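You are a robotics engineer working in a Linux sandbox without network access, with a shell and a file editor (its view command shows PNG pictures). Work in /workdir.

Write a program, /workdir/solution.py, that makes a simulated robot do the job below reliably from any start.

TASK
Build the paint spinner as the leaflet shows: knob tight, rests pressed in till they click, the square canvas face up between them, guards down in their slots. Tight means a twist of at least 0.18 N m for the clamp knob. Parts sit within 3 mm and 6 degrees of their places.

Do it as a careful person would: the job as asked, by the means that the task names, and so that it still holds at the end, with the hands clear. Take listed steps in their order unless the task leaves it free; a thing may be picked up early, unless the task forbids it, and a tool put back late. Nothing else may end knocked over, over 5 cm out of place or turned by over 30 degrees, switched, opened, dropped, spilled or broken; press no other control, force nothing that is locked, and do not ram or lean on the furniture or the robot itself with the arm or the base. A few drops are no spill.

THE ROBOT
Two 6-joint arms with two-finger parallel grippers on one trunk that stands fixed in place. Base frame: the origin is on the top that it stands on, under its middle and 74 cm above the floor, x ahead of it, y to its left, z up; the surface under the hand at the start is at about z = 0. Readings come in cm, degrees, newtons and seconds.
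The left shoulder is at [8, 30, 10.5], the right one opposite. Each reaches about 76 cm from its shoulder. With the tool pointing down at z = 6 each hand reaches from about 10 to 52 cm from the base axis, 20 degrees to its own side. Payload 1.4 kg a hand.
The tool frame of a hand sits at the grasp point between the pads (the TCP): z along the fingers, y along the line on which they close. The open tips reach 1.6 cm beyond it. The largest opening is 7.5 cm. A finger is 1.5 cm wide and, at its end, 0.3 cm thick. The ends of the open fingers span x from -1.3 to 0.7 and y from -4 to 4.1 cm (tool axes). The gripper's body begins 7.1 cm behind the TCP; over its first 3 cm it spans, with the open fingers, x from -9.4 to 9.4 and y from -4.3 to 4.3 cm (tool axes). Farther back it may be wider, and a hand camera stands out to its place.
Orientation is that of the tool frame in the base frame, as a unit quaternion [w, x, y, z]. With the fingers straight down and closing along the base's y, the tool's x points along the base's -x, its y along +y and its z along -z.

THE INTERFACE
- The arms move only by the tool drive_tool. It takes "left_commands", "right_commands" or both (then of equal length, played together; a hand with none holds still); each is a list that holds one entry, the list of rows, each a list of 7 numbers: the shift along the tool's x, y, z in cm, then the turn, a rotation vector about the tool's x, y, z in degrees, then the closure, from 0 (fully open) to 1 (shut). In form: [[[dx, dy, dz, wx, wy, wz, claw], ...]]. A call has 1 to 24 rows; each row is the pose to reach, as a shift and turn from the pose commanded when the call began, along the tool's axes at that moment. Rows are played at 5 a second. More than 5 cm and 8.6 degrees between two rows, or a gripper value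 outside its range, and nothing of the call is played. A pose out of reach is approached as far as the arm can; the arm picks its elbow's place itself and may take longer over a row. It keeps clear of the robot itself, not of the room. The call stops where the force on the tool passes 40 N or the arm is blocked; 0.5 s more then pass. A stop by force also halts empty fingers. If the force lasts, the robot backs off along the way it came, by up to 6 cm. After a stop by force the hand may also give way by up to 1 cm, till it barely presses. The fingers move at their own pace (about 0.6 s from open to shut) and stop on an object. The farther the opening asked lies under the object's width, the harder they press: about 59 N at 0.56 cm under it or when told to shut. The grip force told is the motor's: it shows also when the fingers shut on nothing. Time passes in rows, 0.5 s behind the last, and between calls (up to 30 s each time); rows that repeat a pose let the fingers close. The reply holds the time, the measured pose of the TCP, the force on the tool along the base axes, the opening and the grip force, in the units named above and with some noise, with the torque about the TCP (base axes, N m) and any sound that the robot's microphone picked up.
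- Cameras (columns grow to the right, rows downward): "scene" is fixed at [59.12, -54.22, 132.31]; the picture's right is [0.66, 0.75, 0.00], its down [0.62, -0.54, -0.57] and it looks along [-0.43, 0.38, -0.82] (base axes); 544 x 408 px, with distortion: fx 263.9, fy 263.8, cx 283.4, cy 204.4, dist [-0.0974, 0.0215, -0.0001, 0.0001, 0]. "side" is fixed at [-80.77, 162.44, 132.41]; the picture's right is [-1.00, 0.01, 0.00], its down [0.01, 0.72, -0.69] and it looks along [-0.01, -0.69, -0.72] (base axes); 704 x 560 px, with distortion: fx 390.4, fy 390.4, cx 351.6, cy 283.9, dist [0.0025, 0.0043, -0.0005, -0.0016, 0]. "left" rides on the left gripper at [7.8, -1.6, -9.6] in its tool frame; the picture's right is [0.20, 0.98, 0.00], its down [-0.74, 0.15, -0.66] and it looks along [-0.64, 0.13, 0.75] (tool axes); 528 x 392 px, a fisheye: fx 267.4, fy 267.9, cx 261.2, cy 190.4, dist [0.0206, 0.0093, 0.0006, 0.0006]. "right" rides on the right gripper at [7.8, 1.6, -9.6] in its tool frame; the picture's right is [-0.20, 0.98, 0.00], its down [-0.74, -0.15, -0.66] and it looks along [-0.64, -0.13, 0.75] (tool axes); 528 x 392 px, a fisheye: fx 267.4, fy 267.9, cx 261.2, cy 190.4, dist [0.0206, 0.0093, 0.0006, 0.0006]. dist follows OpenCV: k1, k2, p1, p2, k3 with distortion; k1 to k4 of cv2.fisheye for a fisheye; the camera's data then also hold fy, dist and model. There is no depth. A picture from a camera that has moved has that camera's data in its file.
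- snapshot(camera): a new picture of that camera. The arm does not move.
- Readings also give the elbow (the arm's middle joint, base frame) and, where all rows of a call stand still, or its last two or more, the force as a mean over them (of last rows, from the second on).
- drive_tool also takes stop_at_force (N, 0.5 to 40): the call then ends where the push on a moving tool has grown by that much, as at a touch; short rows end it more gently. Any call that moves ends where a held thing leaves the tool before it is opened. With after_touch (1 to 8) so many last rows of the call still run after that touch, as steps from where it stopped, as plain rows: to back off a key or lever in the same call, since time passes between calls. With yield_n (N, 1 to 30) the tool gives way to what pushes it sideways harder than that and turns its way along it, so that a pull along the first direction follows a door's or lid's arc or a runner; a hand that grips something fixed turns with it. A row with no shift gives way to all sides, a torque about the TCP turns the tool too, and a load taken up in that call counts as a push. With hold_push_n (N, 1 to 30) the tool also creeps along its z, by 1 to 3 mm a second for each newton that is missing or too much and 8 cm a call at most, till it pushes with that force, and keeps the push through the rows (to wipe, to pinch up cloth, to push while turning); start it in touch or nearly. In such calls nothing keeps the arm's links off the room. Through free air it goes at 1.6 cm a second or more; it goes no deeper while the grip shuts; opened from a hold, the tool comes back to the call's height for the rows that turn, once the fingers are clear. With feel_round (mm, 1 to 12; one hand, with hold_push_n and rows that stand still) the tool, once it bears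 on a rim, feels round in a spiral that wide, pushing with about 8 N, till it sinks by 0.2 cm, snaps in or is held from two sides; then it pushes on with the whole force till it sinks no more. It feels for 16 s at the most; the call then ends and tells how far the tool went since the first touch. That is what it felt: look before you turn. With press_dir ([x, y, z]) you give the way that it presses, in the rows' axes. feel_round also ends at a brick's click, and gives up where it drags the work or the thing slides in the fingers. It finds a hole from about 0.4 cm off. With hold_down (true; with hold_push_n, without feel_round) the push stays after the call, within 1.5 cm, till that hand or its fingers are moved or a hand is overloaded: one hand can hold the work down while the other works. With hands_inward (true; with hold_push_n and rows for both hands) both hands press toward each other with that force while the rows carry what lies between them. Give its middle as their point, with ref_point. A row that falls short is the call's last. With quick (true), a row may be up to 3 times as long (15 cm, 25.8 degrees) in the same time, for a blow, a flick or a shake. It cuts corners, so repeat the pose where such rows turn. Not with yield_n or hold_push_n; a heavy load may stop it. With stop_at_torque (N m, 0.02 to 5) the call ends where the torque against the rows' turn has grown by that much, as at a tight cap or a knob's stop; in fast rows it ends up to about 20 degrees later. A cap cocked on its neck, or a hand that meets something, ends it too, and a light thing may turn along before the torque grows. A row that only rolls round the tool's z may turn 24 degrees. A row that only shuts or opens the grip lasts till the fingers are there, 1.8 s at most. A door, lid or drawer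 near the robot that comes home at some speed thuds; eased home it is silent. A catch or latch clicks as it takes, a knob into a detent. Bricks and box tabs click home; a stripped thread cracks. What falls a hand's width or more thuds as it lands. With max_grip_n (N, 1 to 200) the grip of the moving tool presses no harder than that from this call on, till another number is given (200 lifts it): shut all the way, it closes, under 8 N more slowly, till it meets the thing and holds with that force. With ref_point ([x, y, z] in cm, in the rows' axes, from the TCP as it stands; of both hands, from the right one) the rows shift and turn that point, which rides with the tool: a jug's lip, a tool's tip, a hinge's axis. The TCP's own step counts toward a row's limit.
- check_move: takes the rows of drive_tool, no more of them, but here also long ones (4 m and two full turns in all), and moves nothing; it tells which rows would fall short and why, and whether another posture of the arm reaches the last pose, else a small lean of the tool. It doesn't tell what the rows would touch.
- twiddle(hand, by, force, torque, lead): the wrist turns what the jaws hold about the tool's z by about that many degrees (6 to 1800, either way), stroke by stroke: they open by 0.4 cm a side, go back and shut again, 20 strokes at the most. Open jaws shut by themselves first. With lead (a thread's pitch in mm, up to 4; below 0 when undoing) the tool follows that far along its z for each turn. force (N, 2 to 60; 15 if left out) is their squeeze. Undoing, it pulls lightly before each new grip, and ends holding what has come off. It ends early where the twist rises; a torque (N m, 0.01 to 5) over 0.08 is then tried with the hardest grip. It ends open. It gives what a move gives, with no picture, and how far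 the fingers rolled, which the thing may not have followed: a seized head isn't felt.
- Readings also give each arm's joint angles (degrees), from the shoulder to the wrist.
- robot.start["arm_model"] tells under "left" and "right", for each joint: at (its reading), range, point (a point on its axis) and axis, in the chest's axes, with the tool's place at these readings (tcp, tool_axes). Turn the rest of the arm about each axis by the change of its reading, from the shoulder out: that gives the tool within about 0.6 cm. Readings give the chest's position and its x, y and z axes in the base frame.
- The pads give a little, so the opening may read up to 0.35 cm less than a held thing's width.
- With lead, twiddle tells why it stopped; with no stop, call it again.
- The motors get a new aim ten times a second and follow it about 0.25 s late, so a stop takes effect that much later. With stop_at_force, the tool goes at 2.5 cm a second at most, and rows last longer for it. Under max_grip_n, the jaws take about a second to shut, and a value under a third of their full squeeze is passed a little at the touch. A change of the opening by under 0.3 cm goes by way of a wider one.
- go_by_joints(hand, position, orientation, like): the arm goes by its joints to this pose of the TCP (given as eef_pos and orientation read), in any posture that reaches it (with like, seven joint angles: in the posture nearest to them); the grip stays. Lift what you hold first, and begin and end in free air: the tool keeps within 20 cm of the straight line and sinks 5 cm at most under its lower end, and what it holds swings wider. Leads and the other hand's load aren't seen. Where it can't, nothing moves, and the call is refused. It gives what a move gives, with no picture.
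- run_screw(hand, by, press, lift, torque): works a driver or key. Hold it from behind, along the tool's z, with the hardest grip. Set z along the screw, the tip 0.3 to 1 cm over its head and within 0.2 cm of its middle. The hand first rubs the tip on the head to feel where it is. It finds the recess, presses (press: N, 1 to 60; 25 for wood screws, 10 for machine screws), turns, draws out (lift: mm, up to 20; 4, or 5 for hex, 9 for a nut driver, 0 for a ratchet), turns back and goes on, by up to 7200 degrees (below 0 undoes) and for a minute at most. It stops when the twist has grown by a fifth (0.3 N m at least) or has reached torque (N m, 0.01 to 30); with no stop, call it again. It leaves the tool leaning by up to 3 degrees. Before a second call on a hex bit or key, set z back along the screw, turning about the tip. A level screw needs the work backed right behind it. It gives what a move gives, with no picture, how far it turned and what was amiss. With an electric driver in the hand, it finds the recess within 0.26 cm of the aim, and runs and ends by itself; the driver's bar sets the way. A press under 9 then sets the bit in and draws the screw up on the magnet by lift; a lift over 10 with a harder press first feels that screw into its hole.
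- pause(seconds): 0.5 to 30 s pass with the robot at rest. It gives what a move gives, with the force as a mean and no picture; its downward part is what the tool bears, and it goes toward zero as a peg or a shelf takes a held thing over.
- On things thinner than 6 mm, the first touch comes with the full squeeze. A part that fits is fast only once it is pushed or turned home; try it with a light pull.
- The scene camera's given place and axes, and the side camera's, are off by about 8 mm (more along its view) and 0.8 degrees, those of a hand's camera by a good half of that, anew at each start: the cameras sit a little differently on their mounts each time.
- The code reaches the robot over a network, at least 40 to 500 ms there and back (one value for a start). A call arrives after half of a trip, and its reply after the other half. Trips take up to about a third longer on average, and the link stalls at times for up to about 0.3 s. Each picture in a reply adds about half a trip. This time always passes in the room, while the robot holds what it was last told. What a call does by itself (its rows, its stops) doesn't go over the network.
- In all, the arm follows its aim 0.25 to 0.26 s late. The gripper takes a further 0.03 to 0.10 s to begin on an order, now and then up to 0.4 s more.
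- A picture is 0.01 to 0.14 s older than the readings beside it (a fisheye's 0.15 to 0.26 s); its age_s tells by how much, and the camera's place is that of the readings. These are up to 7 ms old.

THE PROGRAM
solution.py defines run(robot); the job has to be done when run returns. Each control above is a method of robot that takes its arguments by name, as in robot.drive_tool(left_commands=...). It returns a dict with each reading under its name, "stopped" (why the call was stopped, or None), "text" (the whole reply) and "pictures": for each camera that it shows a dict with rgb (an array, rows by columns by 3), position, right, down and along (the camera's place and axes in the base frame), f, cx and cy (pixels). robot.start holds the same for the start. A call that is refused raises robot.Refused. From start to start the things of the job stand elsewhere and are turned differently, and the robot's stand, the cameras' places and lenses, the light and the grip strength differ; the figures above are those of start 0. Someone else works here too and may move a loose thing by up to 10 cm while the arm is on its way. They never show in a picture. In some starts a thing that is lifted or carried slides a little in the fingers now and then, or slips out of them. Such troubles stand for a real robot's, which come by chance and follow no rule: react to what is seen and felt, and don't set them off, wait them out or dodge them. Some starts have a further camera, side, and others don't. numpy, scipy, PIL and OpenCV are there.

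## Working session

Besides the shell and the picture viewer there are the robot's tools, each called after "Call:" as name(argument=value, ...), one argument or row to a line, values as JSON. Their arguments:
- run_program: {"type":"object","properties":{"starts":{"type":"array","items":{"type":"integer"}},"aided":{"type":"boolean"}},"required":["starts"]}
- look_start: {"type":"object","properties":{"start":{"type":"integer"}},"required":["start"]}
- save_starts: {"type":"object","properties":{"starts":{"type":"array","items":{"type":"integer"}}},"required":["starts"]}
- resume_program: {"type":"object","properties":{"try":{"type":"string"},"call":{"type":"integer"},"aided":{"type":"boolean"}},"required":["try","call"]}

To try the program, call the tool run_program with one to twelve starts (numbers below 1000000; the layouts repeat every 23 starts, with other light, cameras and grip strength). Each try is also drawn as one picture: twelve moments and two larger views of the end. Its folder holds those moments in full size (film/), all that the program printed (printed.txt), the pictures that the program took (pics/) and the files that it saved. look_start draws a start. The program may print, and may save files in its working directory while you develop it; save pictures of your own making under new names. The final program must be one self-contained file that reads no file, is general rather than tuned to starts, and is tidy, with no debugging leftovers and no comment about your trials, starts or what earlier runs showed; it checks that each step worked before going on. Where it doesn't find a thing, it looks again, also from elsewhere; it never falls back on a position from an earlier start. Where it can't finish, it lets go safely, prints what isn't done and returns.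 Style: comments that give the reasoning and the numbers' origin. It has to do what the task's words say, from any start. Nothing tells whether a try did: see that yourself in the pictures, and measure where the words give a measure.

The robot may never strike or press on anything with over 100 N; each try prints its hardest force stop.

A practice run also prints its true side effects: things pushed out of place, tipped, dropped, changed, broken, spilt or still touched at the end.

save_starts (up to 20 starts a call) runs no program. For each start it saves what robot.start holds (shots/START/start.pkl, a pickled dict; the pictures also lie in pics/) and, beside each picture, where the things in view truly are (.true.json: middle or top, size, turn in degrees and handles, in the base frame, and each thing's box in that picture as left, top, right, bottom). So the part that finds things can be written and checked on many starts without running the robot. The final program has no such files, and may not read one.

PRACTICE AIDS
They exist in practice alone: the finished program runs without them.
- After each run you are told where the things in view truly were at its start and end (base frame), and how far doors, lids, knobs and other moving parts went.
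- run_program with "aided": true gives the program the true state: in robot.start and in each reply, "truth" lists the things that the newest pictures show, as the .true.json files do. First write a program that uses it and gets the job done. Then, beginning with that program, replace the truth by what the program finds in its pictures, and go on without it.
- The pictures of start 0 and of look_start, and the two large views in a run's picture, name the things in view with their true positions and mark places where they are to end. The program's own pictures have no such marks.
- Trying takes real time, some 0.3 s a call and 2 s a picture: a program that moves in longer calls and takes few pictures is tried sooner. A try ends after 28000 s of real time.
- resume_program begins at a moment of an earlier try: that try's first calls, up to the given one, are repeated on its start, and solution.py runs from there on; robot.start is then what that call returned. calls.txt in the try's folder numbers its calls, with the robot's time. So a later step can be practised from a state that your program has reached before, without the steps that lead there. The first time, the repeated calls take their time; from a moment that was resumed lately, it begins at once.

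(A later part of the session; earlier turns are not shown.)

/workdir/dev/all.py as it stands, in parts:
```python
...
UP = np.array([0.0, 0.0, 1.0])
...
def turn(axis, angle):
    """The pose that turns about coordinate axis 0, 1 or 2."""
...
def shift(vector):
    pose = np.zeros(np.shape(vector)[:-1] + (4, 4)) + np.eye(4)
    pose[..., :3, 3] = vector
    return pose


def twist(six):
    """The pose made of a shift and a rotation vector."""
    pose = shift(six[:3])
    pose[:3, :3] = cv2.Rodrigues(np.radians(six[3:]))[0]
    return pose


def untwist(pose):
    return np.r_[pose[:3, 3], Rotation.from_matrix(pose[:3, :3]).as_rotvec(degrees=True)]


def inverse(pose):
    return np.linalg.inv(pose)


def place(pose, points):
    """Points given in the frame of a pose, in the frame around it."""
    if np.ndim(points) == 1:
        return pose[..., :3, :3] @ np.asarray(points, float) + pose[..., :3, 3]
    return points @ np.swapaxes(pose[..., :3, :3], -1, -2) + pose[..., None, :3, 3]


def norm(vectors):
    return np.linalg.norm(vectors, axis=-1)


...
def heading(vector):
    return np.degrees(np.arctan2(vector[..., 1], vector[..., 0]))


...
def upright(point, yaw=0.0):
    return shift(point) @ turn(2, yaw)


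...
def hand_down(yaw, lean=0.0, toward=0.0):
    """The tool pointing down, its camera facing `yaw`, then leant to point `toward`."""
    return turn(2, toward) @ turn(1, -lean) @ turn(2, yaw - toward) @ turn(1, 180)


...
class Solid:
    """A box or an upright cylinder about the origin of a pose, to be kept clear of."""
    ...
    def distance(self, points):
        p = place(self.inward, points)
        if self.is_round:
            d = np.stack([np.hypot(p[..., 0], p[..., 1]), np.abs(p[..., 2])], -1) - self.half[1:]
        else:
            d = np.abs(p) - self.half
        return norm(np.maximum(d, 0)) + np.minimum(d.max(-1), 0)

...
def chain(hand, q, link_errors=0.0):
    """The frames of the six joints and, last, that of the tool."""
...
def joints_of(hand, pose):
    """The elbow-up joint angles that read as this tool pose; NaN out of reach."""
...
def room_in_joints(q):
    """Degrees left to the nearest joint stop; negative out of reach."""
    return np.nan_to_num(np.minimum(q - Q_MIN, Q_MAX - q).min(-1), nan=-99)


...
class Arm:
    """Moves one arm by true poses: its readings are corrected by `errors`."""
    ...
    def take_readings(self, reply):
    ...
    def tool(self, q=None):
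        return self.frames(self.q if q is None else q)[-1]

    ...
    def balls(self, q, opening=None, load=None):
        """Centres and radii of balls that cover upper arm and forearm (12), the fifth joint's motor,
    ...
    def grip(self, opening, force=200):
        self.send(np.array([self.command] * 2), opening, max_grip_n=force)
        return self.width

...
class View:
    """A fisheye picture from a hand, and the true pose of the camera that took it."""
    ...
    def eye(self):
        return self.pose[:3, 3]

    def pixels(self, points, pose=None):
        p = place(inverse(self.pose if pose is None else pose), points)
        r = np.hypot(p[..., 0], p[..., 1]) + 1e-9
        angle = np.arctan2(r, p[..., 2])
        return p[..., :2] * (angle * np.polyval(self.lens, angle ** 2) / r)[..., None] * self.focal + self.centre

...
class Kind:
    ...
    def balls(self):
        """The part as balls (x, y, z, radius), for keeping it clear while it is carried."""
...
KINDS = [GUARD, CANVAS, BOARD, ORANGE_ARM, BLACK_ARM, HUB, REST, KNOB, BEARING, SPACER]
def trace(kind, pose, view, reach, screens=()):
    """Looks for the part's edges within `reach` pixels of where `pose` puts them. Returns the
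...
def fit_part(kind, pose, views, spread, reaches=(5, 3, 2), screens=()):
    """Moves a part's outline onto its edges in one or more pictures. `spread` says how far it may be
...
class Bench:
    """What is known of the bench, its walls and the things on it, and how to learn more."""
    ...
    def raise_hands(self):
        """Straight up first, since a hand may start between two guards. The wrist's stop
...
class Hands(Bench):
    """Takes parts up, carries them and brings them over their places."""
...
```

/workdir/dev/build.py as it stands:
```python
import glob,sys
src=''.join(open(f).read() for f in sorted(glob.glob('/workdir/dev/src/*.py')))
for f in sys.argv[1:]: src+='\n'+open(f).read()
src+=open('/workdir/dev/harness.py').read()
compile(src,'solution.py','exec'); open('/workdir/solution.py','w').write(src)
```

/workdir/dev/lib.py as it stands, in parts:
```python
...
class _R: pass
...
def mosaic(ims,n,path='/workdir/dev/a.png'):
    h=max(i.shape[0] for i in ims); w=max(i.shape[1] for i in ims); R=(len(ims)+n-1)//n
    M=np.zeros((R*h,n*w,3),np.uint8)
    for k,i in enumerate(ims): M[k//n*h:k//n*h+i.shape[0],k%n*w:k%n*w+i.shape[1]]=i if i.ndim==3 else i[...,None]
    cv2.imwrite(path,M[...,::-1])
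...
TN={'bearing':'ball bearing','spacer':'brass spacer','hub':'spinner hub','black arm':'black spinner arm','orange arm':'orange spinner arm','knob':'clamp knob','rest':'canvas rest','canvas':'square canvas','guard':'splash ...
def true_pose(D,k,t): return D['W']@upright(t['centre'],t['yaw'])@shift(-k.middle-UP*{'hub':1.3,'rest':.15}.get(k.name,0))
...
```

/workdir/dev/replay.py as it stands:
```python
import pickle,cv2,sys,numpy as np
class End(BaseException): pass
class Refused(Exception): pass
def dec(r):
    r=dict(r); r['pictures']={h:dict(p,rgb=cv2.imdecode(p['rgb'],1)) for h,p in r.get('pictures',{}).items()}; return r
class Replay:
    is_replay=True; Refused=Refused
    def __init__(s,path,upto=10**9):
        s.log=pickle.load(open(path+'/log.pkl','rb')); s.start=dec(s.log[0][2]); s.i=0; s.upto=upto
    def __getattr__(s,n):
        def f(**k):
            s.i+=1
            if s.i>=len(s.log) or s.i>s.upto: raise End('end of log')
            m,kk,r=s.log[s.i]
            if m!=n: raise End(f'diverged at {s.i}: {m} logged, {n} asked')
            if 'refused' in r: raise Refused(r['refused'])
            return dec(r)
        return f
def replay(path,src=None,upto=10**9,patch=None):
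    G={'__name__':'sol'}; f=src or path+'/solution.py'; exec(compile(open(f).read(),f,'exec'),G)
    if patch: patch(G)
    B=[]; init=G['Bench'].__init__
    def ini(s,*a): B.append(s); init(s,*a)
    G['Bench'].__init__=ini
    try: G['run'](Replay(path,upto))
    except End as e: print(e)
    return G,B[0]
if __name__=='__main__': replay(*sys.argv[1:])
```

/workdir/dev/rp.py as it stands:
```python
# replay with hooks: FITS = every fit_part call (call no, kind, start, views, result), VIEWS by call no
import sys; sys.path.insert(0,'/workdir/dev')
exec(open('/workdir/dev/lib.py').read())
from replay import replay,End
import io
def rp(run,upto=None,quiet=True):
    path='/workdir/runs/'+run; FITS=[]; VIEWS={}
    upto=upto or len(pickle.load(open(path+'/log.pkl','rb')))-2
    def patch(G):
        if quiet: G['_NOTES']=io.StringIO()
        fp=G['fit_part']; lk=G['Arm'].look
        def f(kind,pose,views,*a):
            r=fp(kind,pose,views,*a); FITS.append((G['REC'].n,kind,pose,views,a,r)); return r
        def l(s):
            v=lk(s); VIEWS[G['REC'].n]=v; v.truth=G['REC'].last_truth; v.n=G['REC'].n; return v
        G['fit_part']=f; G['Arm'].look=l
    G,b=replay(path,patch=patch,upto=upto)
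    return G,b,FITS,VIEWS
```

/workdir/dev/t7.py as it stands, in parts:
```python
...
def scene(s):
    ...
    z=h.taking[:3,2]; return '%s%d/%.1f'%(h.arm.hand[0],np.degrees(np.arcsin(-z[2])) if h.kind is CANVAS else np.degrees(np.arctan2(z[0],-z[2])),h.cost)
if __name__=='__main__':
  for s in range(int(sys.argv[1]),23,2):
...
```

```bash
cd /workdir && cat dev/t7.py | head -40; python3 - <<'E'
__name__='x'
src=open('/workdir/dev/t7.py').read(); exec(src[:src.index('if __name__')] if 'if __name__' in src else src[:src.index('\nfor ')])
for s in range(23):
    b=scene(s); out=[]
    for t in b.things:
        for a in b.arms:
            d=t.middle-a.foot
            if norm(d[:2])<14.5: out.append('%s %s'%(t.kind.name,d[:2].round(1)))
    print(s,len(b.things),out)
E
```

```text
import sys,json; sys.path.insert(0,'dev')
from lib import *
from lib import _R
def scene(s):
    r=_R(); r.start=pickle.load(open(f'shots/{s}/start.pkl','rb')); b=Hands(r); T={}
    for f in glob.glob(f'shots/{s}/**/*.true.json',recursive=True):
        J=json.load(open(f))
        for t in (J if isinstance(J,list) else [v for v in J.values() if isinstance(v,list)][0]):
            if t not in T.setdefault(t['name'],[]) and all(u['centre']!=t['centre'] for u in T[t['name']]): T[t['name']].append(t)
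    t=T['spinner base'][0]; b.base=upright([*t['centre'][:2],0],t['yaw']+90); b.add_base(); b.set_wall(b.base[1,3]-49)
    del b.solids['unseen']; b.solids['leaflets']=Solid.spanning([0,b.wall_y+20,-1],[25,b.wall_y+66,32],shift([b.base[0,3]+15,0,0])@turn(1,25))
    for k in KINDS:
        for t in T.get(TN.get(k.name,'spinner parts board'),[]):
            th=Thing(k,true_pose({'W':np.eye(4)},k,t),1); th.tilt=t['tilt']; b.put(th,th.pose)
    g=b.loose(GUARD); b.solids['stand']=Solid(upright([*np.mean([x.middle for x in g],0)[:2],2],heading(g[0].pose[:3,0])),[6.3,7.7,2])
    b.solids['pedestal']=Solid(shift([*b.loose(CANVAS)[0].middle[:2],1.6]),[3.1,3.1,1.6],True)
    return b
def desc(h):
    if not h: return 'NONE'
    z=h.taking[:3,2]; return '%s%d/%.1f'%(h.arm.hand[0],np.degrees(np.arcsin(-z[2])) if h.kind is CANVAS else np.degrees(np.arctan2(z[0],-z[2])),h.cost)
if __name__=='__main__':
  for s in range(int(sys.argv[1]),23,2):
    b=scene(s); out=[]; t0=time.time()
    for k,z,rise in ((BEARING,2.6,3.5),(SPACER,3.4,2.7),(HUB,2.6,3.5),(BLACK_ARM,6.2,3.1),(ORANGE_ARM,6.2,3.1),(KNOB,7.4,1.9),(REST,7.4,1.4),(CANVAS,9,1.7),(GUARD,1.4,6.6)):
        out.append(k.name[:3].upper())
        for i,th in enumerate(sorted(b.loose(k),key=lambda t:t.middle[1])):
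            G=b.base@shift(z*UP); S=symmetries(k)
            if k is BLACK_ARM: G=G@turn(2,45)
            if k is ORANGE_ARM: G=G@turn(2,-45)
            if k is REST: G=G@turn(2,90*i)@shift([7.08,0,0])
            if k is GUARD: G=G@turn(2,[-90,0,180,90][i])@shift([11.8,0,0])@turn(2,90)
            h=b.plan_hold(th,G@S,rise) if th.tilt<5 else None; out.append(desc(h) if th.tilt<5 else 'T')
            if k is CANVAS: out.append('any:'+desc(b.plan_hold(th,G@symmetries(HUB),rise)))
            b.put(th,G if k is GUARD else None)
    print(s,b.base[:2,3].round(),*out,round(time.time()-t0),flush=True)
0 15 ['bearing [7.5 3.5]']
1 15 []
2 15 ['black arm [11.3  8.4]', 'bearing [  3.4 -12.3]', 'bearing [ 7.2 -4.1]']
3 15 ['hub [ 8.8 -4.3]']
4 15 []
5 15 ['black arm [ 8.  -5.2]']
6 14 []
7 14 ['hub [  6.5 -12. ]']
8 15 []
9 15 []
10 15 []
11 15 ['orange arm [9.9 6.9]', 'bearing [  5.5 -12. ]']
12 15 ['bearing [ 0.4 13.6]']
13 14 ['orange arm [12.9  5.6]']
14 15 []
15 15 ['bearing [ 9.9 -2.9]']
16 15 ['hub [ 6.7 -9.8]']
17 15 []
18 15 ['rest [10.2 -9.5]']
19 15 ['hub [8.2 1.9]']
20 15 []
21 15 ['spacer [12.7  6.2]']
22 15 ['rest [12.9 -4.3]']
```

```bash
cd /workdir && cat > dev/x/e7.py <<'E'
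def run(robot):
    b=Hands(robot); b.raise_hands(); seed=int(abs(robot.start['right_eef_pos'][1]*1000+robot.start['right_eef_pos'][2]*100)); rng=np.random.default_rng(seed); out=[]
    jobs=[]
    for arm,foot,n in ((b.right,b.right.foot,330),(b.left,b.right.foot,70)):
        N=200000; P=foot+rng.uniform([-2,-17,1.5],[14,17,4],(N,3)); P=P[Solid(shift(foot),[3.6,10,9]).distance(P)>1.5]; N=len(P); yaw=rng.uniform(-180,180,N)
        q=joints_of(arm.hand,shift(P)@hand_down(yaw,rng.uniform(-45,60,N),yaw)); q=q[(room_in_joints(q)>3)]; q=q[place(turn(2,-q[:,0]),chain(arm.hand,q)[5][:,None,:3,3]-arm.foot)[:,0,0]>7][:4000]
        c,r=arm.balls(q,5.0); g=np.minimum(Solid(shift(foot),[2.5,9.6,4.5]).distance(c[:,14:])-1.2,Solid(shift(foot+8*UP),[6.2,6.2,5.3],True).distance(c[:,14:])); g=(g-r[14:]).min(1)
        jobs+=[(arm,x) for x in q[(g>-3)&(g<1.5)][:n]]
    for w in (7.5,3.0):
        b.right.grip(w); b.left.grip(w)
        for k,(arm,x) in enumerate(jobs):
            if w==7.5 and k%3: continue
            path=arm.command+(x-arm.command)*(1-np.linspace(.93,0,24)**2.6)[:,None]
            rows=[[*untwist(p).tolist(),1-w/7.5] for p in inverse(chain(arm.hand,arm.command)[-1])@chain(arm.hand,path)[-1]]
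            try: t=robot._r.check_move(**{arm.hand+'_commands':[rows]})['text']
            except robot.Refused as e: t='REF '+str(e)
            out.append((arm.hand,k,w,path,arm.other.q,t))
    _pk.dump(out,open('checks.pkl','wb'))
E
python3 dev/build.py dev/x/e7.py
```

```text
(no output)
```

Call:
run_program(
  starts=[0,10],
  aided=true,
)

```text
start 0: the program ran to its end; ended at 183 s after 542 calls; force stops 0; side effects: none; picture: runs/013_start0/film.png
truly, at the start (base frame, cm): spinner base middle [38.9, -19.0, 3.8], turned -84.0 degrees; ball bearing middle [13.5, -26.5, 0.4], turned 88.0 degrees; brass spacer middle [45.6, -53.3, 0.7], turned -131.0 degrees; spinner hub middle [20.3, -24.6, 3.1], turned 92.0 degrees; black spinner arm middle [18.3, 7.7, 0.6], turned -43.0 degrees; orange spinner arm middle [13.3, -46.8, 0.6], turned -100.0 degrees; square canvas middle [41.7, -43.0, 4.2], turned -90.0 degrees; splash guard middle [43.0, 12.8, 7.5], turned -26.0 degrees; splash guard middle [41.3, 9.2, 7.5], turned -26.0 degrees; splash guard middle [39.5, 5.6, 7.5], turned -26.0 degrees; splash guard middle [37.8, 2.0, 7.5], turned -26.0 degrees; clamp knob middle [31.3, -51.9, 2.2], turned -152.0 degrees; canvas rest middle [21.1, -45.7, 2.2], turned 86.0 degrees; canvas rest middle [26.9, -46.2, 2.2], turned 86.0 degrees; canvas rest middle [20.6, -51.5, 2.2], turned 86.0 degrees; canvas rest middle [26.4, -51.9, 2.2], turned 86.0 degrees
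truly, at the end (base frame, cm): spinner base middle [38.9, -19.0, 3.8], turned -84.0 degrees; brass spacer middle [45.6, -53.3, 0.7], turned -131.0 degrees; spinner hub middle [20.3, -24.6, 3.1], turned 92.0 degrees; black spinner arm middle [18.3, 7.7, 0.6], turned -43.0 degrees; orange spinner arm middle [13.3, -46.8, 0.6], turned -100.0 degrees; square canvas middle [41.7, -43.0, 4.2], turned -90.0 degrees; splash guard middle [43.0, 12.8, 7.5], turned -26.0 degrees; splash guard middle [41.3, 9.2, 7.5], turned -26.0 degrees; splash guard middle [39.5, 5.6, 7.5], turned -26.0 degrees; splash guard middle [37.8, 2.0, 7.5], turned -26.0 degrees; clamp knob middle [31.3, -51.9, 2.2], turned -152.0 degrees; canvas rest middle [21.1, -45.7, 2.2], turned 86.0 degrees; canvas rest middle [26.9, -46.2, 2.2], turned 86.0 degrees; canvas rest middle [20.6, -51.5, 2.2], turned 86.0 degrees; canvas rest middle [26.4, -51.9, 2.2], turned 86.0 degrees; short frame rail middle [29.8, 32.5, 0.6], turned 0.0 degrees

start 10: the program ran to its end; ended at 47 s after 542 calls; force stops 0; side effects: none; picture: runs/013_start10/film.png
truly, at the start (base frame, cm): spinner base middle [39.5, 1.0, 3.8], turned -90.0 degrees; ball bearing middle [20.1, -10.8, 0.4], turned -48.0 degrees; ball bearing middle [52.6, -31.6, 0.4], turned -8.0 degrees; brass spacer middle [21.0, 11.8, 0.7], turned -9.0 degrees; spinner hub middle [13.6, -16.4, 3.1], turned -81.0 degrees; black spinner arm middle [15.1, 12.2, 0.6], turned -82.0 degrees; orange spinner arm middle [21.9, 2.4, 0.6], turned -86.0 degrees; square canvas middle [47.1, -21.3, 4.2], turned -89.0 degrees; splash guard middle [42.0, 34.1, 7.5], turned 3.0 degrees; splash guard middle [42.2, 30.1, 7.5], turned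 3.0 degrees; splash guard middle [42.4, 26.1, 7.5], turned 3.0 degrees; splash guard middle [42.6, 22.1, 7.5], turned 3.0 degrees; clamp knob middle [36.1, -30.5, 2.2], turned 102.0 degrees; canvas rest middle [23.0, -27.3, 2.2], turned 102.0 degrees; canvas rest middle [28.6, -26.1, 2.2], turned 102.0 degrees; canvas rest middle [24.1, -33.0, 2.2], turned 102.0 degrees
truly, at the end (base frame, cm): spinner base middle [39.5, 1.0, 3.8], turned -90.0 degrees; ball bearing middle [20.1, -10.8, 0.4], turned -48.0 degrees; ball bearing middle [52.6, -31.6, 0.4], turned -8.0 degrees; brass spacer middle [21.0, 11.8, 0.7], turned -9.0 degrees; spinner hub middle [13.6, -16.4, 3.1], turned -81.0 degrees; black spinner arm middle [15.1, 12.2, 0.6], turned -82.0 degrees; orange spinner arm middle [21.9, 2.4, 0.6], turned -86.0 degrees; square canvas middle [47.1, -21.3, 4.2], turned -89.0 degrees; splash guard middle [42.0, 34.1, 7.5], turned 3.0 degrees; splash guard middle [42.2, 30.1, 7.5], turned 3.0 degrees; splash guard middle [42.4, 26.1, 7.5], turned 3.0 degrees; splash guard middle [42.6, 22.1, 7.5], turned 3.0 degrees; clamp knob middle [36.1, -30.5, 2.2], turned 102.0 degrees; canvas rest middle [23.0, -27.3, 2.2], turned 102.0 degrees; canvas rest middle [28.6, -26.1, 2.2], turned 102.0 degrees; canvas rest middle [24.1, -33.0, 2.2], turned 102.0 degrees
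```

```bash
cd /workdir && cat > dev/t10.py <<'E'
exec(open('/workdir/dev/lib.py').read())
import re,collections
r=_R(); r.start=pickle.load(open('/workdir/shots/3/start.pkl','rb')); b=Bench(r); D={}
for s in (0,10):
  for h,k,w,p,o,t in pickle.load(open('/workdir/runs/013_start%d/checks.pkl'%s,'rb')):
    x=re.search(r'\(row (\d+): ([^;]*);',t); D[s,k,w]=(b.left if h=='left' else b.right,p,o,int(x.group(1))-1 if x else 24,x.group(2)[:30] if x else 'ok')
if __name__=='__main__':
    print(collections.Counter((v[0].hand,k[2],v[4]) for k,v in D.items()))
    print(sorted(collections.Counter(D[s,k,3.0][3]-v[3] for (s,k,w),v in D.items() if w==7.5 and v[3]<24).items()))
E
python3 dev/t10.py
```

```text
Counter({('right', 3.0, "the arm would meet the robot's"): 362, ('right', 3.0, 'ok'): 295, ('right', 7.5, "the arm would meet the robot's"): 171, ('left', 3.0, 'ok'): 51, ('right', 7.5, 'ok'): 48, ('left', 3.0, "the arm would meet the robot's"): 37, ('left', 3.0, 'the arm would meet the other a'): 23, ('left', 7.5, "the arm would meet the robot's"): 22, ('left', 3.0, 'joint 4 at its end (1 is at th'): 16, ('left', 3.0, 'joint 6 at its end (1 is at th'): 10, ('left', 7.5, 'the arm would meet the other a'): 8, ('left', 7.5, 'ok'): 8, ('left', 7.5, 'joint 4 at its end (1 is at th'): 6, ('right', 3.0, 'joint 6 at its end (1 is at th'): 3, ('left', 3.0, 'joint 4, 6 at its end (1 is at'): 3, ('left', 7.5, 'joint 6 at its end (1 is at th'): 3, ('left', 7.5, 'joint 4, 6 at its end (1 is at'): 1, ('right', 7.5, 'joint 6 at its end (1 is at th'): 1})
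[(0, 60), (1, 14), (2, 20), (3, 23), (4, 28), (5, 18), (6, 12), (7, 4), (8, 7), (9, 7), (10, 13), (11, 5), (13, 1)]
```

```bash
cd /workdir && cat > /tmp/a.py <<'E'
__name__='x'
exec(open('/workdir/dev/t10.py').read())
from scipy.optimize import minimize
X=[];Y=[];Q=[];X1=[];U=[]
for (s,k,w),(a,p,o,f,why_) in D.items():
    for i,y in ((f-1,0),(f,1)):
        if i<0 or (y and "robot's" not in why_): continue
        c,rad=a.balls(p[i],w); c=c-b.right.foot; X.append(c[14:]); Y.append(y); Q.append((a,p[i],w)); qq=p[i] if a is b.right else o
        X1.append(place(turn(2,-qq[0]),c[14:])); U.append(place(inverse(chain('right',qq)[1]),c[14:]+b.right.foot))
X,X1,U,Y=map(np.array,(X,X1,U,Y)); R=rad[14:]; n=len(R); grp=np.zeros(n,int); grp[R>.6]=3; grp[-17:-5]=1; grp[-5:-2]=2; grp[-2:]=1
def gaps(v):
    r=R+np.r_[0,v[:3]][grp]
    return np.array([(Solid(np.eye(4),[v[3],v[4],v[5]]).distance(X)-r).min(1),(Solid(shift([v[6],0,8]),[v[7],v[8],v[9]]).distance(X1)-r).min(1),
      (Solid(shift([0,0,13]),[v[10],v[11],v[12]]).distance(U)-r).min(1)])-v[13]
def loss(v):
    g=gaps(v).min(0); return np.minimum(np.logaddexp(0,np.where(Y,g,-g)/.25),6).sum()
v=np.array([0,0,0,3.6,10,4,.5,4.5,4,5,2.5,2.5,16,1.])
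for _ in range(2): v=minimize(loss,v,method='Powell',options=dict(maxfev=1000,xtol=.03)).x
G=gaps(v); g=G.min(0); print(v,loss(v)); e=np.arange(-2,2.1,.25); print(e); print(np.histogram(g[Y==0],e)[0]); print(np.histogram(g[Y==1],e)[0]); print(np.bincount(G.argmin(0)[Y==1]))
for i in [*np.argsort(-g*Y)[:4],*np.argsort(g*(1-Y))[:4]]: a,q,w=Q[i]; print(Y[i],a.hand,w,q.round(),G[:,i].round(1),(a.tool(q)[:3,3]-b.right.foot).round(1))
E
timeout 550 python3 /tmp/a.py
```

```text
[-0.97 -1.22 -0.14  1.65  9.09  4.31 -1.54  3.94  2.23  6.47  2.38  1.5  15.02  2.  ] 1001.0114239403249
[-2.   -1.75 -1.5  -1.25 -1.   -0.75 -0.5  -0.25  0.    0.25  0.5   0.75  1.    1.25  1.5   1.75  2.  ]
[  0   0   0   2   6  13  43 108 153 178 119  82  57  58  40  49]
[  0   0   4  12  32  72 113 125  90  61  20  20   5   4   7   2]
[291  19 282]
1 right 3.0 [ 58. -22. 134.  67. -10. -95.] [6.2 9.1 7.2] [10.6 14.6  6.8]
1 right 3.0 [ 76. -25. 140.  61.  12. -74.] [4.9 7.8 5.9] [11.2 13.7  6.6]
1 right 3.0 [ 61. -27. 145.  56.  12. -92.] [4.7 8.  5.4] [15. 11.  5.]
1 right 3.0 [100.  -5. 133.  60.  16. -43.] [4.6 7.8 7.1] [ 4.5 17.4  4.4]
0 right 3.0 [-51. -46. 156.  57. -31. -66.] [-1.1  1.7 -0. ] [11.2 -5.7  2.5]
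0 right 3.0 [-111.   18.  127.   71.   -8.   11.] [-1.1  5.6  3.3] [ -1.4 -12.    2.2]
0 right 3.0 [-71. -38. 153.  52. -33. -67.] [-1.   3.6  2.2] [ 10.  -11.2   2.9]
0 right 7.5 [ 36. -12. 134.  73.   6. -12.] [ 2.8  1.2 -0.9] [10.   4.   6.4]
```

```bash
cd /workdir
cat > /tmp/a.py <<'E'
exec(open('/workdir/dev/lib.py').read())
r=_R(); r.start=pickle.load(open('/workdir/shots/3/start.pkl','rb')); b=Bench(r); a=b.right
L=pickle.load(open('runs/011_start0/log.pkl','rb')); a.take_readings(L[73][2]); T=chain('right',a.q)[-1]
print(np.array([(T@twist(row[:6]))[:3,3] for row in np.array(L[75][1]['right_commands'][0])[::2]]).T)
for i in range(66,78): print(i,L[i][2]['time'],[(t['centre']) for t in L[i][2].get('truth',[]) if 'base' in t['name']],end='; ')
E
python3 /tmp/a.py; echo; sed -n '/== hub/,/Traceback/p' runs/011_start5/notes.txt | grep -v "anchor\|eased" | cut -c1-190 | head -42
```

```text
[[ 21.62  22.22  22.74  23.05  23.16  23.04  22.66  22.02  21.09  20.54]
 [-44.02 -42.93 -41.57 -40.13 -38.65 -37.12 -35.58 -34.06 -32.58 -31.92]
 [ 27.79  25.63  23.1   20.59  18.09  15.6   13.13  10.67   8.24   7.1 ]]

[203 464s] == hub 120 right 0.09 [ 0.21  0.   -0.98] 6.2
[205 469s] sight hub 0.41 [0.41 0.34 0.01]
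[205 469s] LOST the hub is no longer where it was
[214 489s] hub 1.00*
[214 489s] == hub 148 right 0.09 [ 0.21  0.   -0.98] 6.2
[217 497s] sight hub 0.45 [0.24 0.29 0.01]
[217 497s] LOST the hub is no longer where it was
[224 511s] hub 0.98*
[224 511s] == hub 149 right 0.09 [ 0.21  0.   -0.98] 6.2
[227 518s] sight hub 0.43 [0.3  0.31 0.01]
[227 518s] LOST the hub is no longer where it was
[234 531s] hub 0.99*
[234 531s] == hub 150 right 0.09 [ 0.21  0.   -0.98] 6.2
[236 537s] sight hub 0.37 [0.18 0.39 0.01]
[236 537s] LOST the hub is no longer where it was
[239 540s] held hub 0.13 [ 0.05 -0.05 -0.04  0.86  1.7  -0.  ]
[239 540s] seen [-23.66 -14.75   4.73] t2.2 y45.7 
[247 557s] held hub 0.19 [ 0.37 -0.07 -0.29  0.33  1.13  0.  ]
[247 557s] seen [0.46 0.33 5.72] t1.5 y44.6 
[253 569s] down to 5.0 [0.08 0.11 5.13] t0.0 y45.0 F [-0.  0.  1.] M 0.03 w 6.22 
[254 572s] down to 2.5 [ 0.02 -0.03  2.6 ] t0.1 y44.9 F [0. 1. 1.] M -0.05 w 6.22 
[255 574s] down to 2.0 [0.08 0.11 2.2 ] t0.1 y45.0 F [-0. -0.  1.] M -0.02 w 6.22 
[256 577s] down to 1.2 [0.11 0.06 1.28] t0.0 y44.9 F [-0.  0.  1.] M -0.01 w 6.22 
[261 583s] set 0.05 [0.1  0.36 1.4 ] t0.9 y44.9 
[269 603s] inspect black arm 116 0.69 [12.52 25.26  0.61] 0.06
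[269 603s] == black arm 116 right 4.7 [ 0.59  0.   -0.81] 4.8
[272 615s] sight black arm 0.41 [-0.02  1.48  0.05]
[272 615s] LOST the black arm is no longer where it was
[281 635s] black arm 0.82*
[281 635s] == black arm 151 right 4.91 [ 0.59  0.   -0.81] 4.8
[285 650s] sight black arm 0.34 [-0.03  1.26  0.06]
[285 650s] LOST the black arm is no longer where it was
[294 670s] black arm 0.83*
[294 670s] == black arm 152 right 4.77 [ 0.59  0.   -0.81] 4.8
[298 684s] sight black arm 0.39 [0.01 1.26 0.05]
[298 684s] LOST the black arm is no longer where it was
[307 702s] black arm 0.84*
[307 702s] == black arm 153 right 4.65 [ 0.59  0.   -0.81] 4.8
[311 716s] sight black arm 0.46 [-0.06  1.31  0.06]
[312 719s] text: right hand out of reach, approached as far as the arm can: row 8 (row 8: the arm would meet the robot's body; short by 0.4 cm and 0.0 degrees)
[313 720s] text: right hand out of reach, approached as far as the arm can: row 2 (row 2: the arm would meet the robot's body; short by 0.4 cm and 1.0 degrees)
[315 722s] sight black arm 0.36 [0.05 0.   0.07]Traceback (most recent call last):
  File "/tmp/a.py", line 5, in <module>
    for i in range(66,78): print(i,L[i][2]['time'],[(t['centre']) for t in L[i][2].get('truth',[]) if 'base' in t['name']],end='; ')
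                                   ~~~~~~~^^^^^^^^
KeyError: 'time'
```

```bash
cd /workdir && cat > /tmp/a.py <<'E'
exec(open('/workdir/dev/rp.py').read())
G,b,F,V=rp('011_start5')
keep={n:dict(rgb=cv2.imencode('.png',v.rgb)[1],pose=v.pose,q=v.q,hand=v.arm.hand,width=v.width,truth=v.truth,doubt=v.doubt) for n,v in V.items()}
ims=[]; ns=sorted({f[0] for f in F if len(f[3])==1 and f[1].name in('hub','black arm','orange arm','knob')}); print(ns)
for n in [205,236,272,315]+ns[-4:]:
    f=max([f for f in F if f[0]==n],key=lambda f:f[5][1]); k=[k for k in KINDS if k.name==f[1].name][0]
    im=f[3][0].rgb.copy(); tr=trace(k,f[5][0],f[3][0],2.5); im=cv2.resize(im[:260,110:410],None,fx=1.2,fy=1.2,interpolation=cv2.INTER_CUBIC)
    for p,m in zip((f[3][0].pixels(place(f[5][0],tr[0]))-[110,0]+.5)*1.2-.5,tr[3]): cv2.circle(im,tuple((p*8).round().astype(int)),6,(int(255*(1-m)),int(255*m),255*int(m<.5)),-1,cv2.LINE_AA,3)
    ims.append(im); print(n,k.name,f[5][1],f[5][0][:3,3]-b.base[:3,3],[np.subtract(t['centre'],[38.4,.1,0]) for t in f[3][0].truth if t['name']==TN[k.name]])
mosaic(ims,4)
E
python3 /tmp/a.py
```

```text
end of log
[205, 217, 227, 236, 272, 285, 298, 311, 315, 342, 346, 350, 368, 372, 376, 380, 413, 417]
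205 hub 0.4116714137106852 [-23.11 -14.03   0.01] [array([-23.5, -14.2,   3.1])]
236 hub 0.3746329922680036 [-23.16 -13.98   0.01] [array([-23.5, -14.2,   3.1])]
272 black arm 0.40708491257494667 [-24.63  25.91   0.05] [array([-24.4,  24.7,   0.6])]
315 black arm 0.3621864352366441 [-24.5   25.87   0.13] [array([-24.4,  24.7,   0.6])]
376 orange arm 0.8696150911555682 [-24.08  -4.75   0.25] [array([-24.1,  -5. ,   0.6])]
380 orange arm 0.8898724746923187 [-24.07  -4.75   0.28] [array([-24.1,  -5. ,   0.6])]
413 knob 0.8042576071797661 [ -0.55 -31.45   1.2 ] [array([ -0.9, -31.7,   2.2])]
417 knob 0.7390635959815192 [ -0.52 -31.52   1.21] [array([ -0.9, -31.7,   2.2])]
```

View /workdir/dev/a.png

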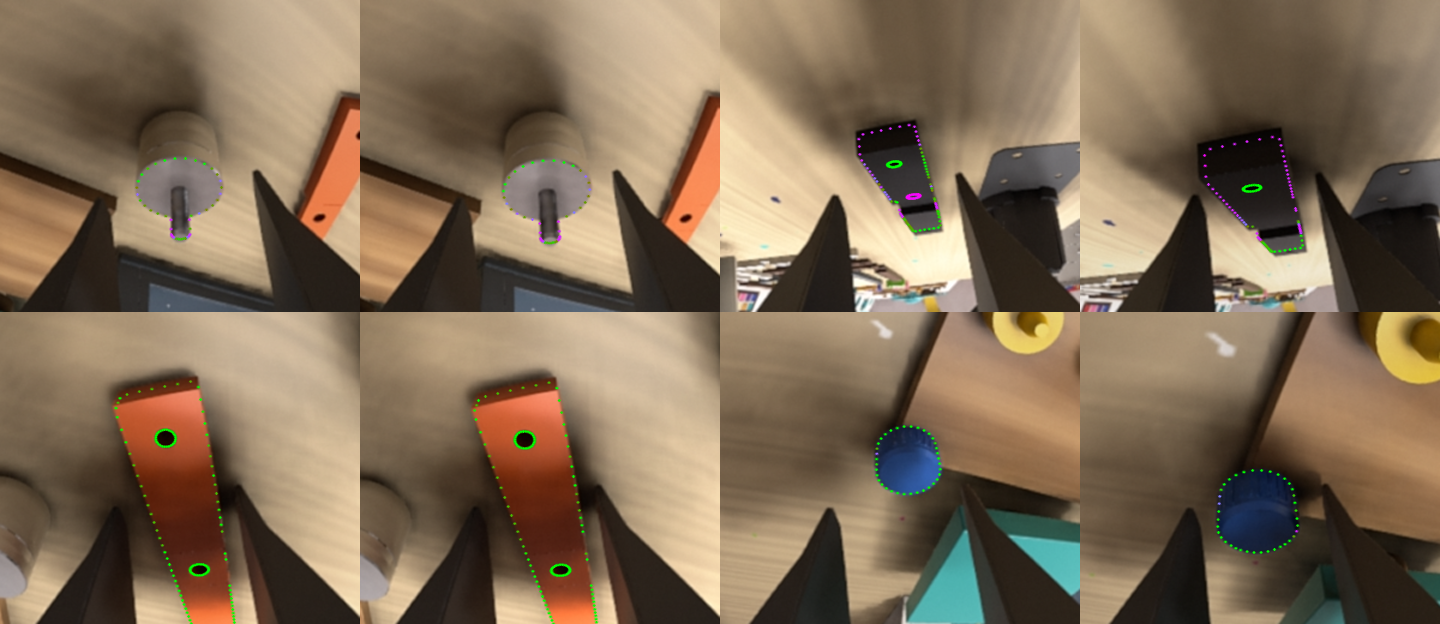

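```bash
cd /workdir && cat > dev/collect.py <<'E'
# close-up views of a run with truth -> dev/data/<run>.pkl
exec(open('/workdir/dev/rp.py').read())
import os; os.makedirs('/workdir/dev/data',exist_ok=True)
for run in sys.argv[1:]:
    G,b,F,V=rp(run); out=[]; seen=set()
    for n,kind,pose,views,a,r in F:
        if len(views)>2 or (n,kind.name) in seen or views[-1].n!=n: continue
        seen.add((n,kind.name)); v=views[0]
        tb=[t for x in b.robot._r.log[:n+1] for t in x[2].get('truth',[]) if t['name']=='spinner base'][-1]; W=b.base@inverse(upright([*tb['centre'][:2],0],tb['yaw']+90))
        ts=[t for v in views for t in v.truth if t['name']==TN[kind.name]]; t=min(ts,key=lambda t:norm(place(W,np.array(t['centre']))-place(pose,kind.middle))) if ts else None
        out.append(dict(n=n,kind=kind.name,start=pose,W=W,t=t,base=b.base,views=[dict(pic=dict(b.robot._r.log[v.n][2]['pictures'][v.arm.hand]),pose=v.pose,q=v.q,hand=v.arm.hand,width=v.width,doubt=v.doubt,errors=v.arm.errors,cast=v.arm.colour_cast) for v in views]))
    pickle.dump(out,open('/workdir/dev/data/%s.pkl'%run,'wb')); print(run,len(out))
E
cat >> dev/lib.py <<'E'
def closeups(kinds=None,pat='*'):
    r=_R(); r.start=pickle.load(open('/workdir/shots/3/start.pkl','rb'))
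    for f in sorted(glob.glob('/workdir/dev/data/%s.pkl'%pat)):
        for c in pickle.load(open(f,'rb')):
            if kinds and c['kind'] not in kinds: continue
            c['run']=f[18:-4]; c['k']=k=[k for k in KINDS if k.name==c['kind']][0]; c['V']=[]
            for d in c['views']:
                a=Arm(r,d['hand'],{}); a.errors,a.colour_cast,a.width,a.q=d['errors'],d['cast'],d['width'],d['q']
                v=View(dict(d['pic'],rgb=cv2.imdecode(d['pic']['rgb'],1)),a,d['q']); v.pose,v.doubt=d['pose'],d['doubt']; c['V'].append(v)
            c['true']=true_pose(c,k,c['t']) if c['t'] else None
            yield c
E
(python3 dev/collect.py 009_start5 010_start10 011_start5 2>&1 | grep -v "^end" &  python3 dev/collect.py 010_start5 011_start10 011_start7 2>&1 | grep -v "^end"; wait)
cat > /tmp/a.py <<'E'
exec(open('/workdir/dev/lib.py').read())
for c in closeups(['bearing','spacer']):
    if c['true'] is None or c['t']['tilt']>3 or c['V'][0].doubt>.1 or norm(c['true'][:2,3]-c['base'][:2,3])>1: continue
    k,v=c['k'],c['V'][0]; P=upright(c['true'][:3,3],heading(c['true'][:3,3]-v.eye))
    Q,s=fit_part(k,P,[v],[.3,.3,.001,.5,.5,.01],(5,3,2),[v.arm]); pts,nr,off,m,_=trace(k,Q,v,2.5); r=np.hypot(*pts[:,:2].T); ppc=267/norm(v.eye-Q[:3,3]); out=[]
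    for hole in (0,1):
        sel=((r<.8)==hole)&(m>.4)
        for side in (np.abs(pts[:,1])>.75*r,np.abs(pts[:,1])<.66*r): out.append(off[sel&side].mean()/ppc if (sel&side).any() else np.nan)
    print(c['run'],c['n'],k.name,'%.2f z%.1f'%(s,P[2,3]),untwist(inverse(P)@Q)[:2],np.array(out).round(3)*10)
E
python3 /tmp/a.py | sort -k3,3
```

```text
009_start5 5
010_start10 11
011_start5 44
010_start5 2
011_start10 20
011_start7 21
009_start5 101 bearing 0.87 z6.2 [ 0.05 -0.05] [-0.25  0.07  0.07 -0.01]
009_start5 113 bearing 0.52 z2.5 [0.06 0.  ] [-0.27 -0.07  0.    0.  ]
009_start5 94 bearing 0.84 z6.2 [0.05 0.02] [-0.25 -0.06  0.    0.03]
010_start10 101 bearing 0.98 z6.0 [ 0.14 -0.02] [-0.13  0.   -0.12  0.02]
010_start10 115 bearing 0.64 z2.5 [ 0.11 -0.01] [-0.21  0.2   0.08 -0.11]
010_start10 97 bearing 0.96 z6.1 [0.12 0.06] [-0.3   0.   -0.19 -0.01]
011_start10 110 bearing 0.98 z6.6 [ 0.11 -0.02] [-0.29 -0.02  0.02  0.04]
011_start10 113 bearing 0.97 z6.1 [0.16 0.  ] [-0.21 -0.01 -0.02 -0.05]
011_start10 123 bearing 0.67 z2.5 [0.12 0.02] [-0.25  0.09  0.04  0.  ]
011_start10 177 bearing 0.97 z5.8 [0.18 0.02] [-0.27 -0.03  0.17  0.05]
011_start10 184 bearing 0.96 z6.4 [0.19 0.01] [-0.2   0.    0.16  0.03]
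011_start10 194 bearing 0.52 z2.5 [0.09 0.03] [-0.05 -0.25 -0.8  -0.3 ]
011_start5 100 bearing 0.86 z6.2 [ 0.08 -0.02] [-0.13  0.05  0.04 -0.05]
011_start5 114 bearing 0.54 z2.5 [ 0.05 -0.05] [-0.25 -0.48  0.03  0.  ]
011_start5 184 bearing 0.89 z6.1 [ 0.05 -0.02] [-0.22 -0.07  0.    0.04]
011_start5 189 bearing 0.88 z6.0 [0.07 0.  ] [-0.19 -0.03  0.05 -0.03]
011_start5 203 bearing 0.48 z2.5 [ 0.02 -0.04] [-0.07 -0.3  -0.82 -0.25]
011_start5 94 bearing 0.83 z6.3 [0.13 0.03] [-0.29 -0.1   0.06  0.  ]
011_start7 123 bearing 0.85 z6.4 [ 0.15 -0.03] [-0.17 -0.03  0.15  0.32]
011_start7 130 bearing 0.93 z6.1 [0.15 0.04] [0.   0.1  0.1  0.05]
011_start7 140 bearing 0.59 z2.5 [ 0.14 -0.01] [-0.16 -0.02  0.15 -0.09]
010_start10 142 spacer 0.96 z6.5 [0.11 0.09] [ 0.2  -0.14 -0.33 -0.08]
010_start10 147 spacer 0.97 z6.0 [0.17 0.04] [ 0.07 -0.11 -0.22 -0.09]
010_start10 159 spacer 0.45 z3.3 [-0.01 -0.02] [-0.42   nan -0.26  0.65]
011_start10 147 spacer 0.92 z6.4 [ 0.1  -0.02] [ 0.13 -0.15 -0.26 -0.25]
011_start10 151 spacer 0.91 z6.1 [ 0.09 -0.03] [  nan  0.1  -0.25 -0.21]
011_start10 165 spacer 0.47 z3.3 [ 0.04 -0.06] [-0.51 -0.7   0.5   0.6 ]
011_start5 153 spacer 0.91 z6.6 [0.01 0.  ] [ 0.13 -0.29 -0.17  0.01]
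011_start5 159 spacer 0.94 z6.3 [ 0.03 -0.04] [ 0.25 -0.24 -0.15  0.12]
011_start5 170 spacer 0.46 z3.3 [ 0.04 -0.02] [-0.37 -0.5  -0.08 -0.28]
011_start7 151 spacer 0.86 z6.5 [0.06 0.02] [  nan -0.03 -0.22 -0.05]
011_start7 154 spacer 0.94 z6.0 [0.07 0.02] [ 0.14 -0.15 -0.22 -0.05]
011_start7 164 spacer 0.47 z3.3 [0.12 0.02] [-0.51 -0.4  -0.45 -0.17]
```

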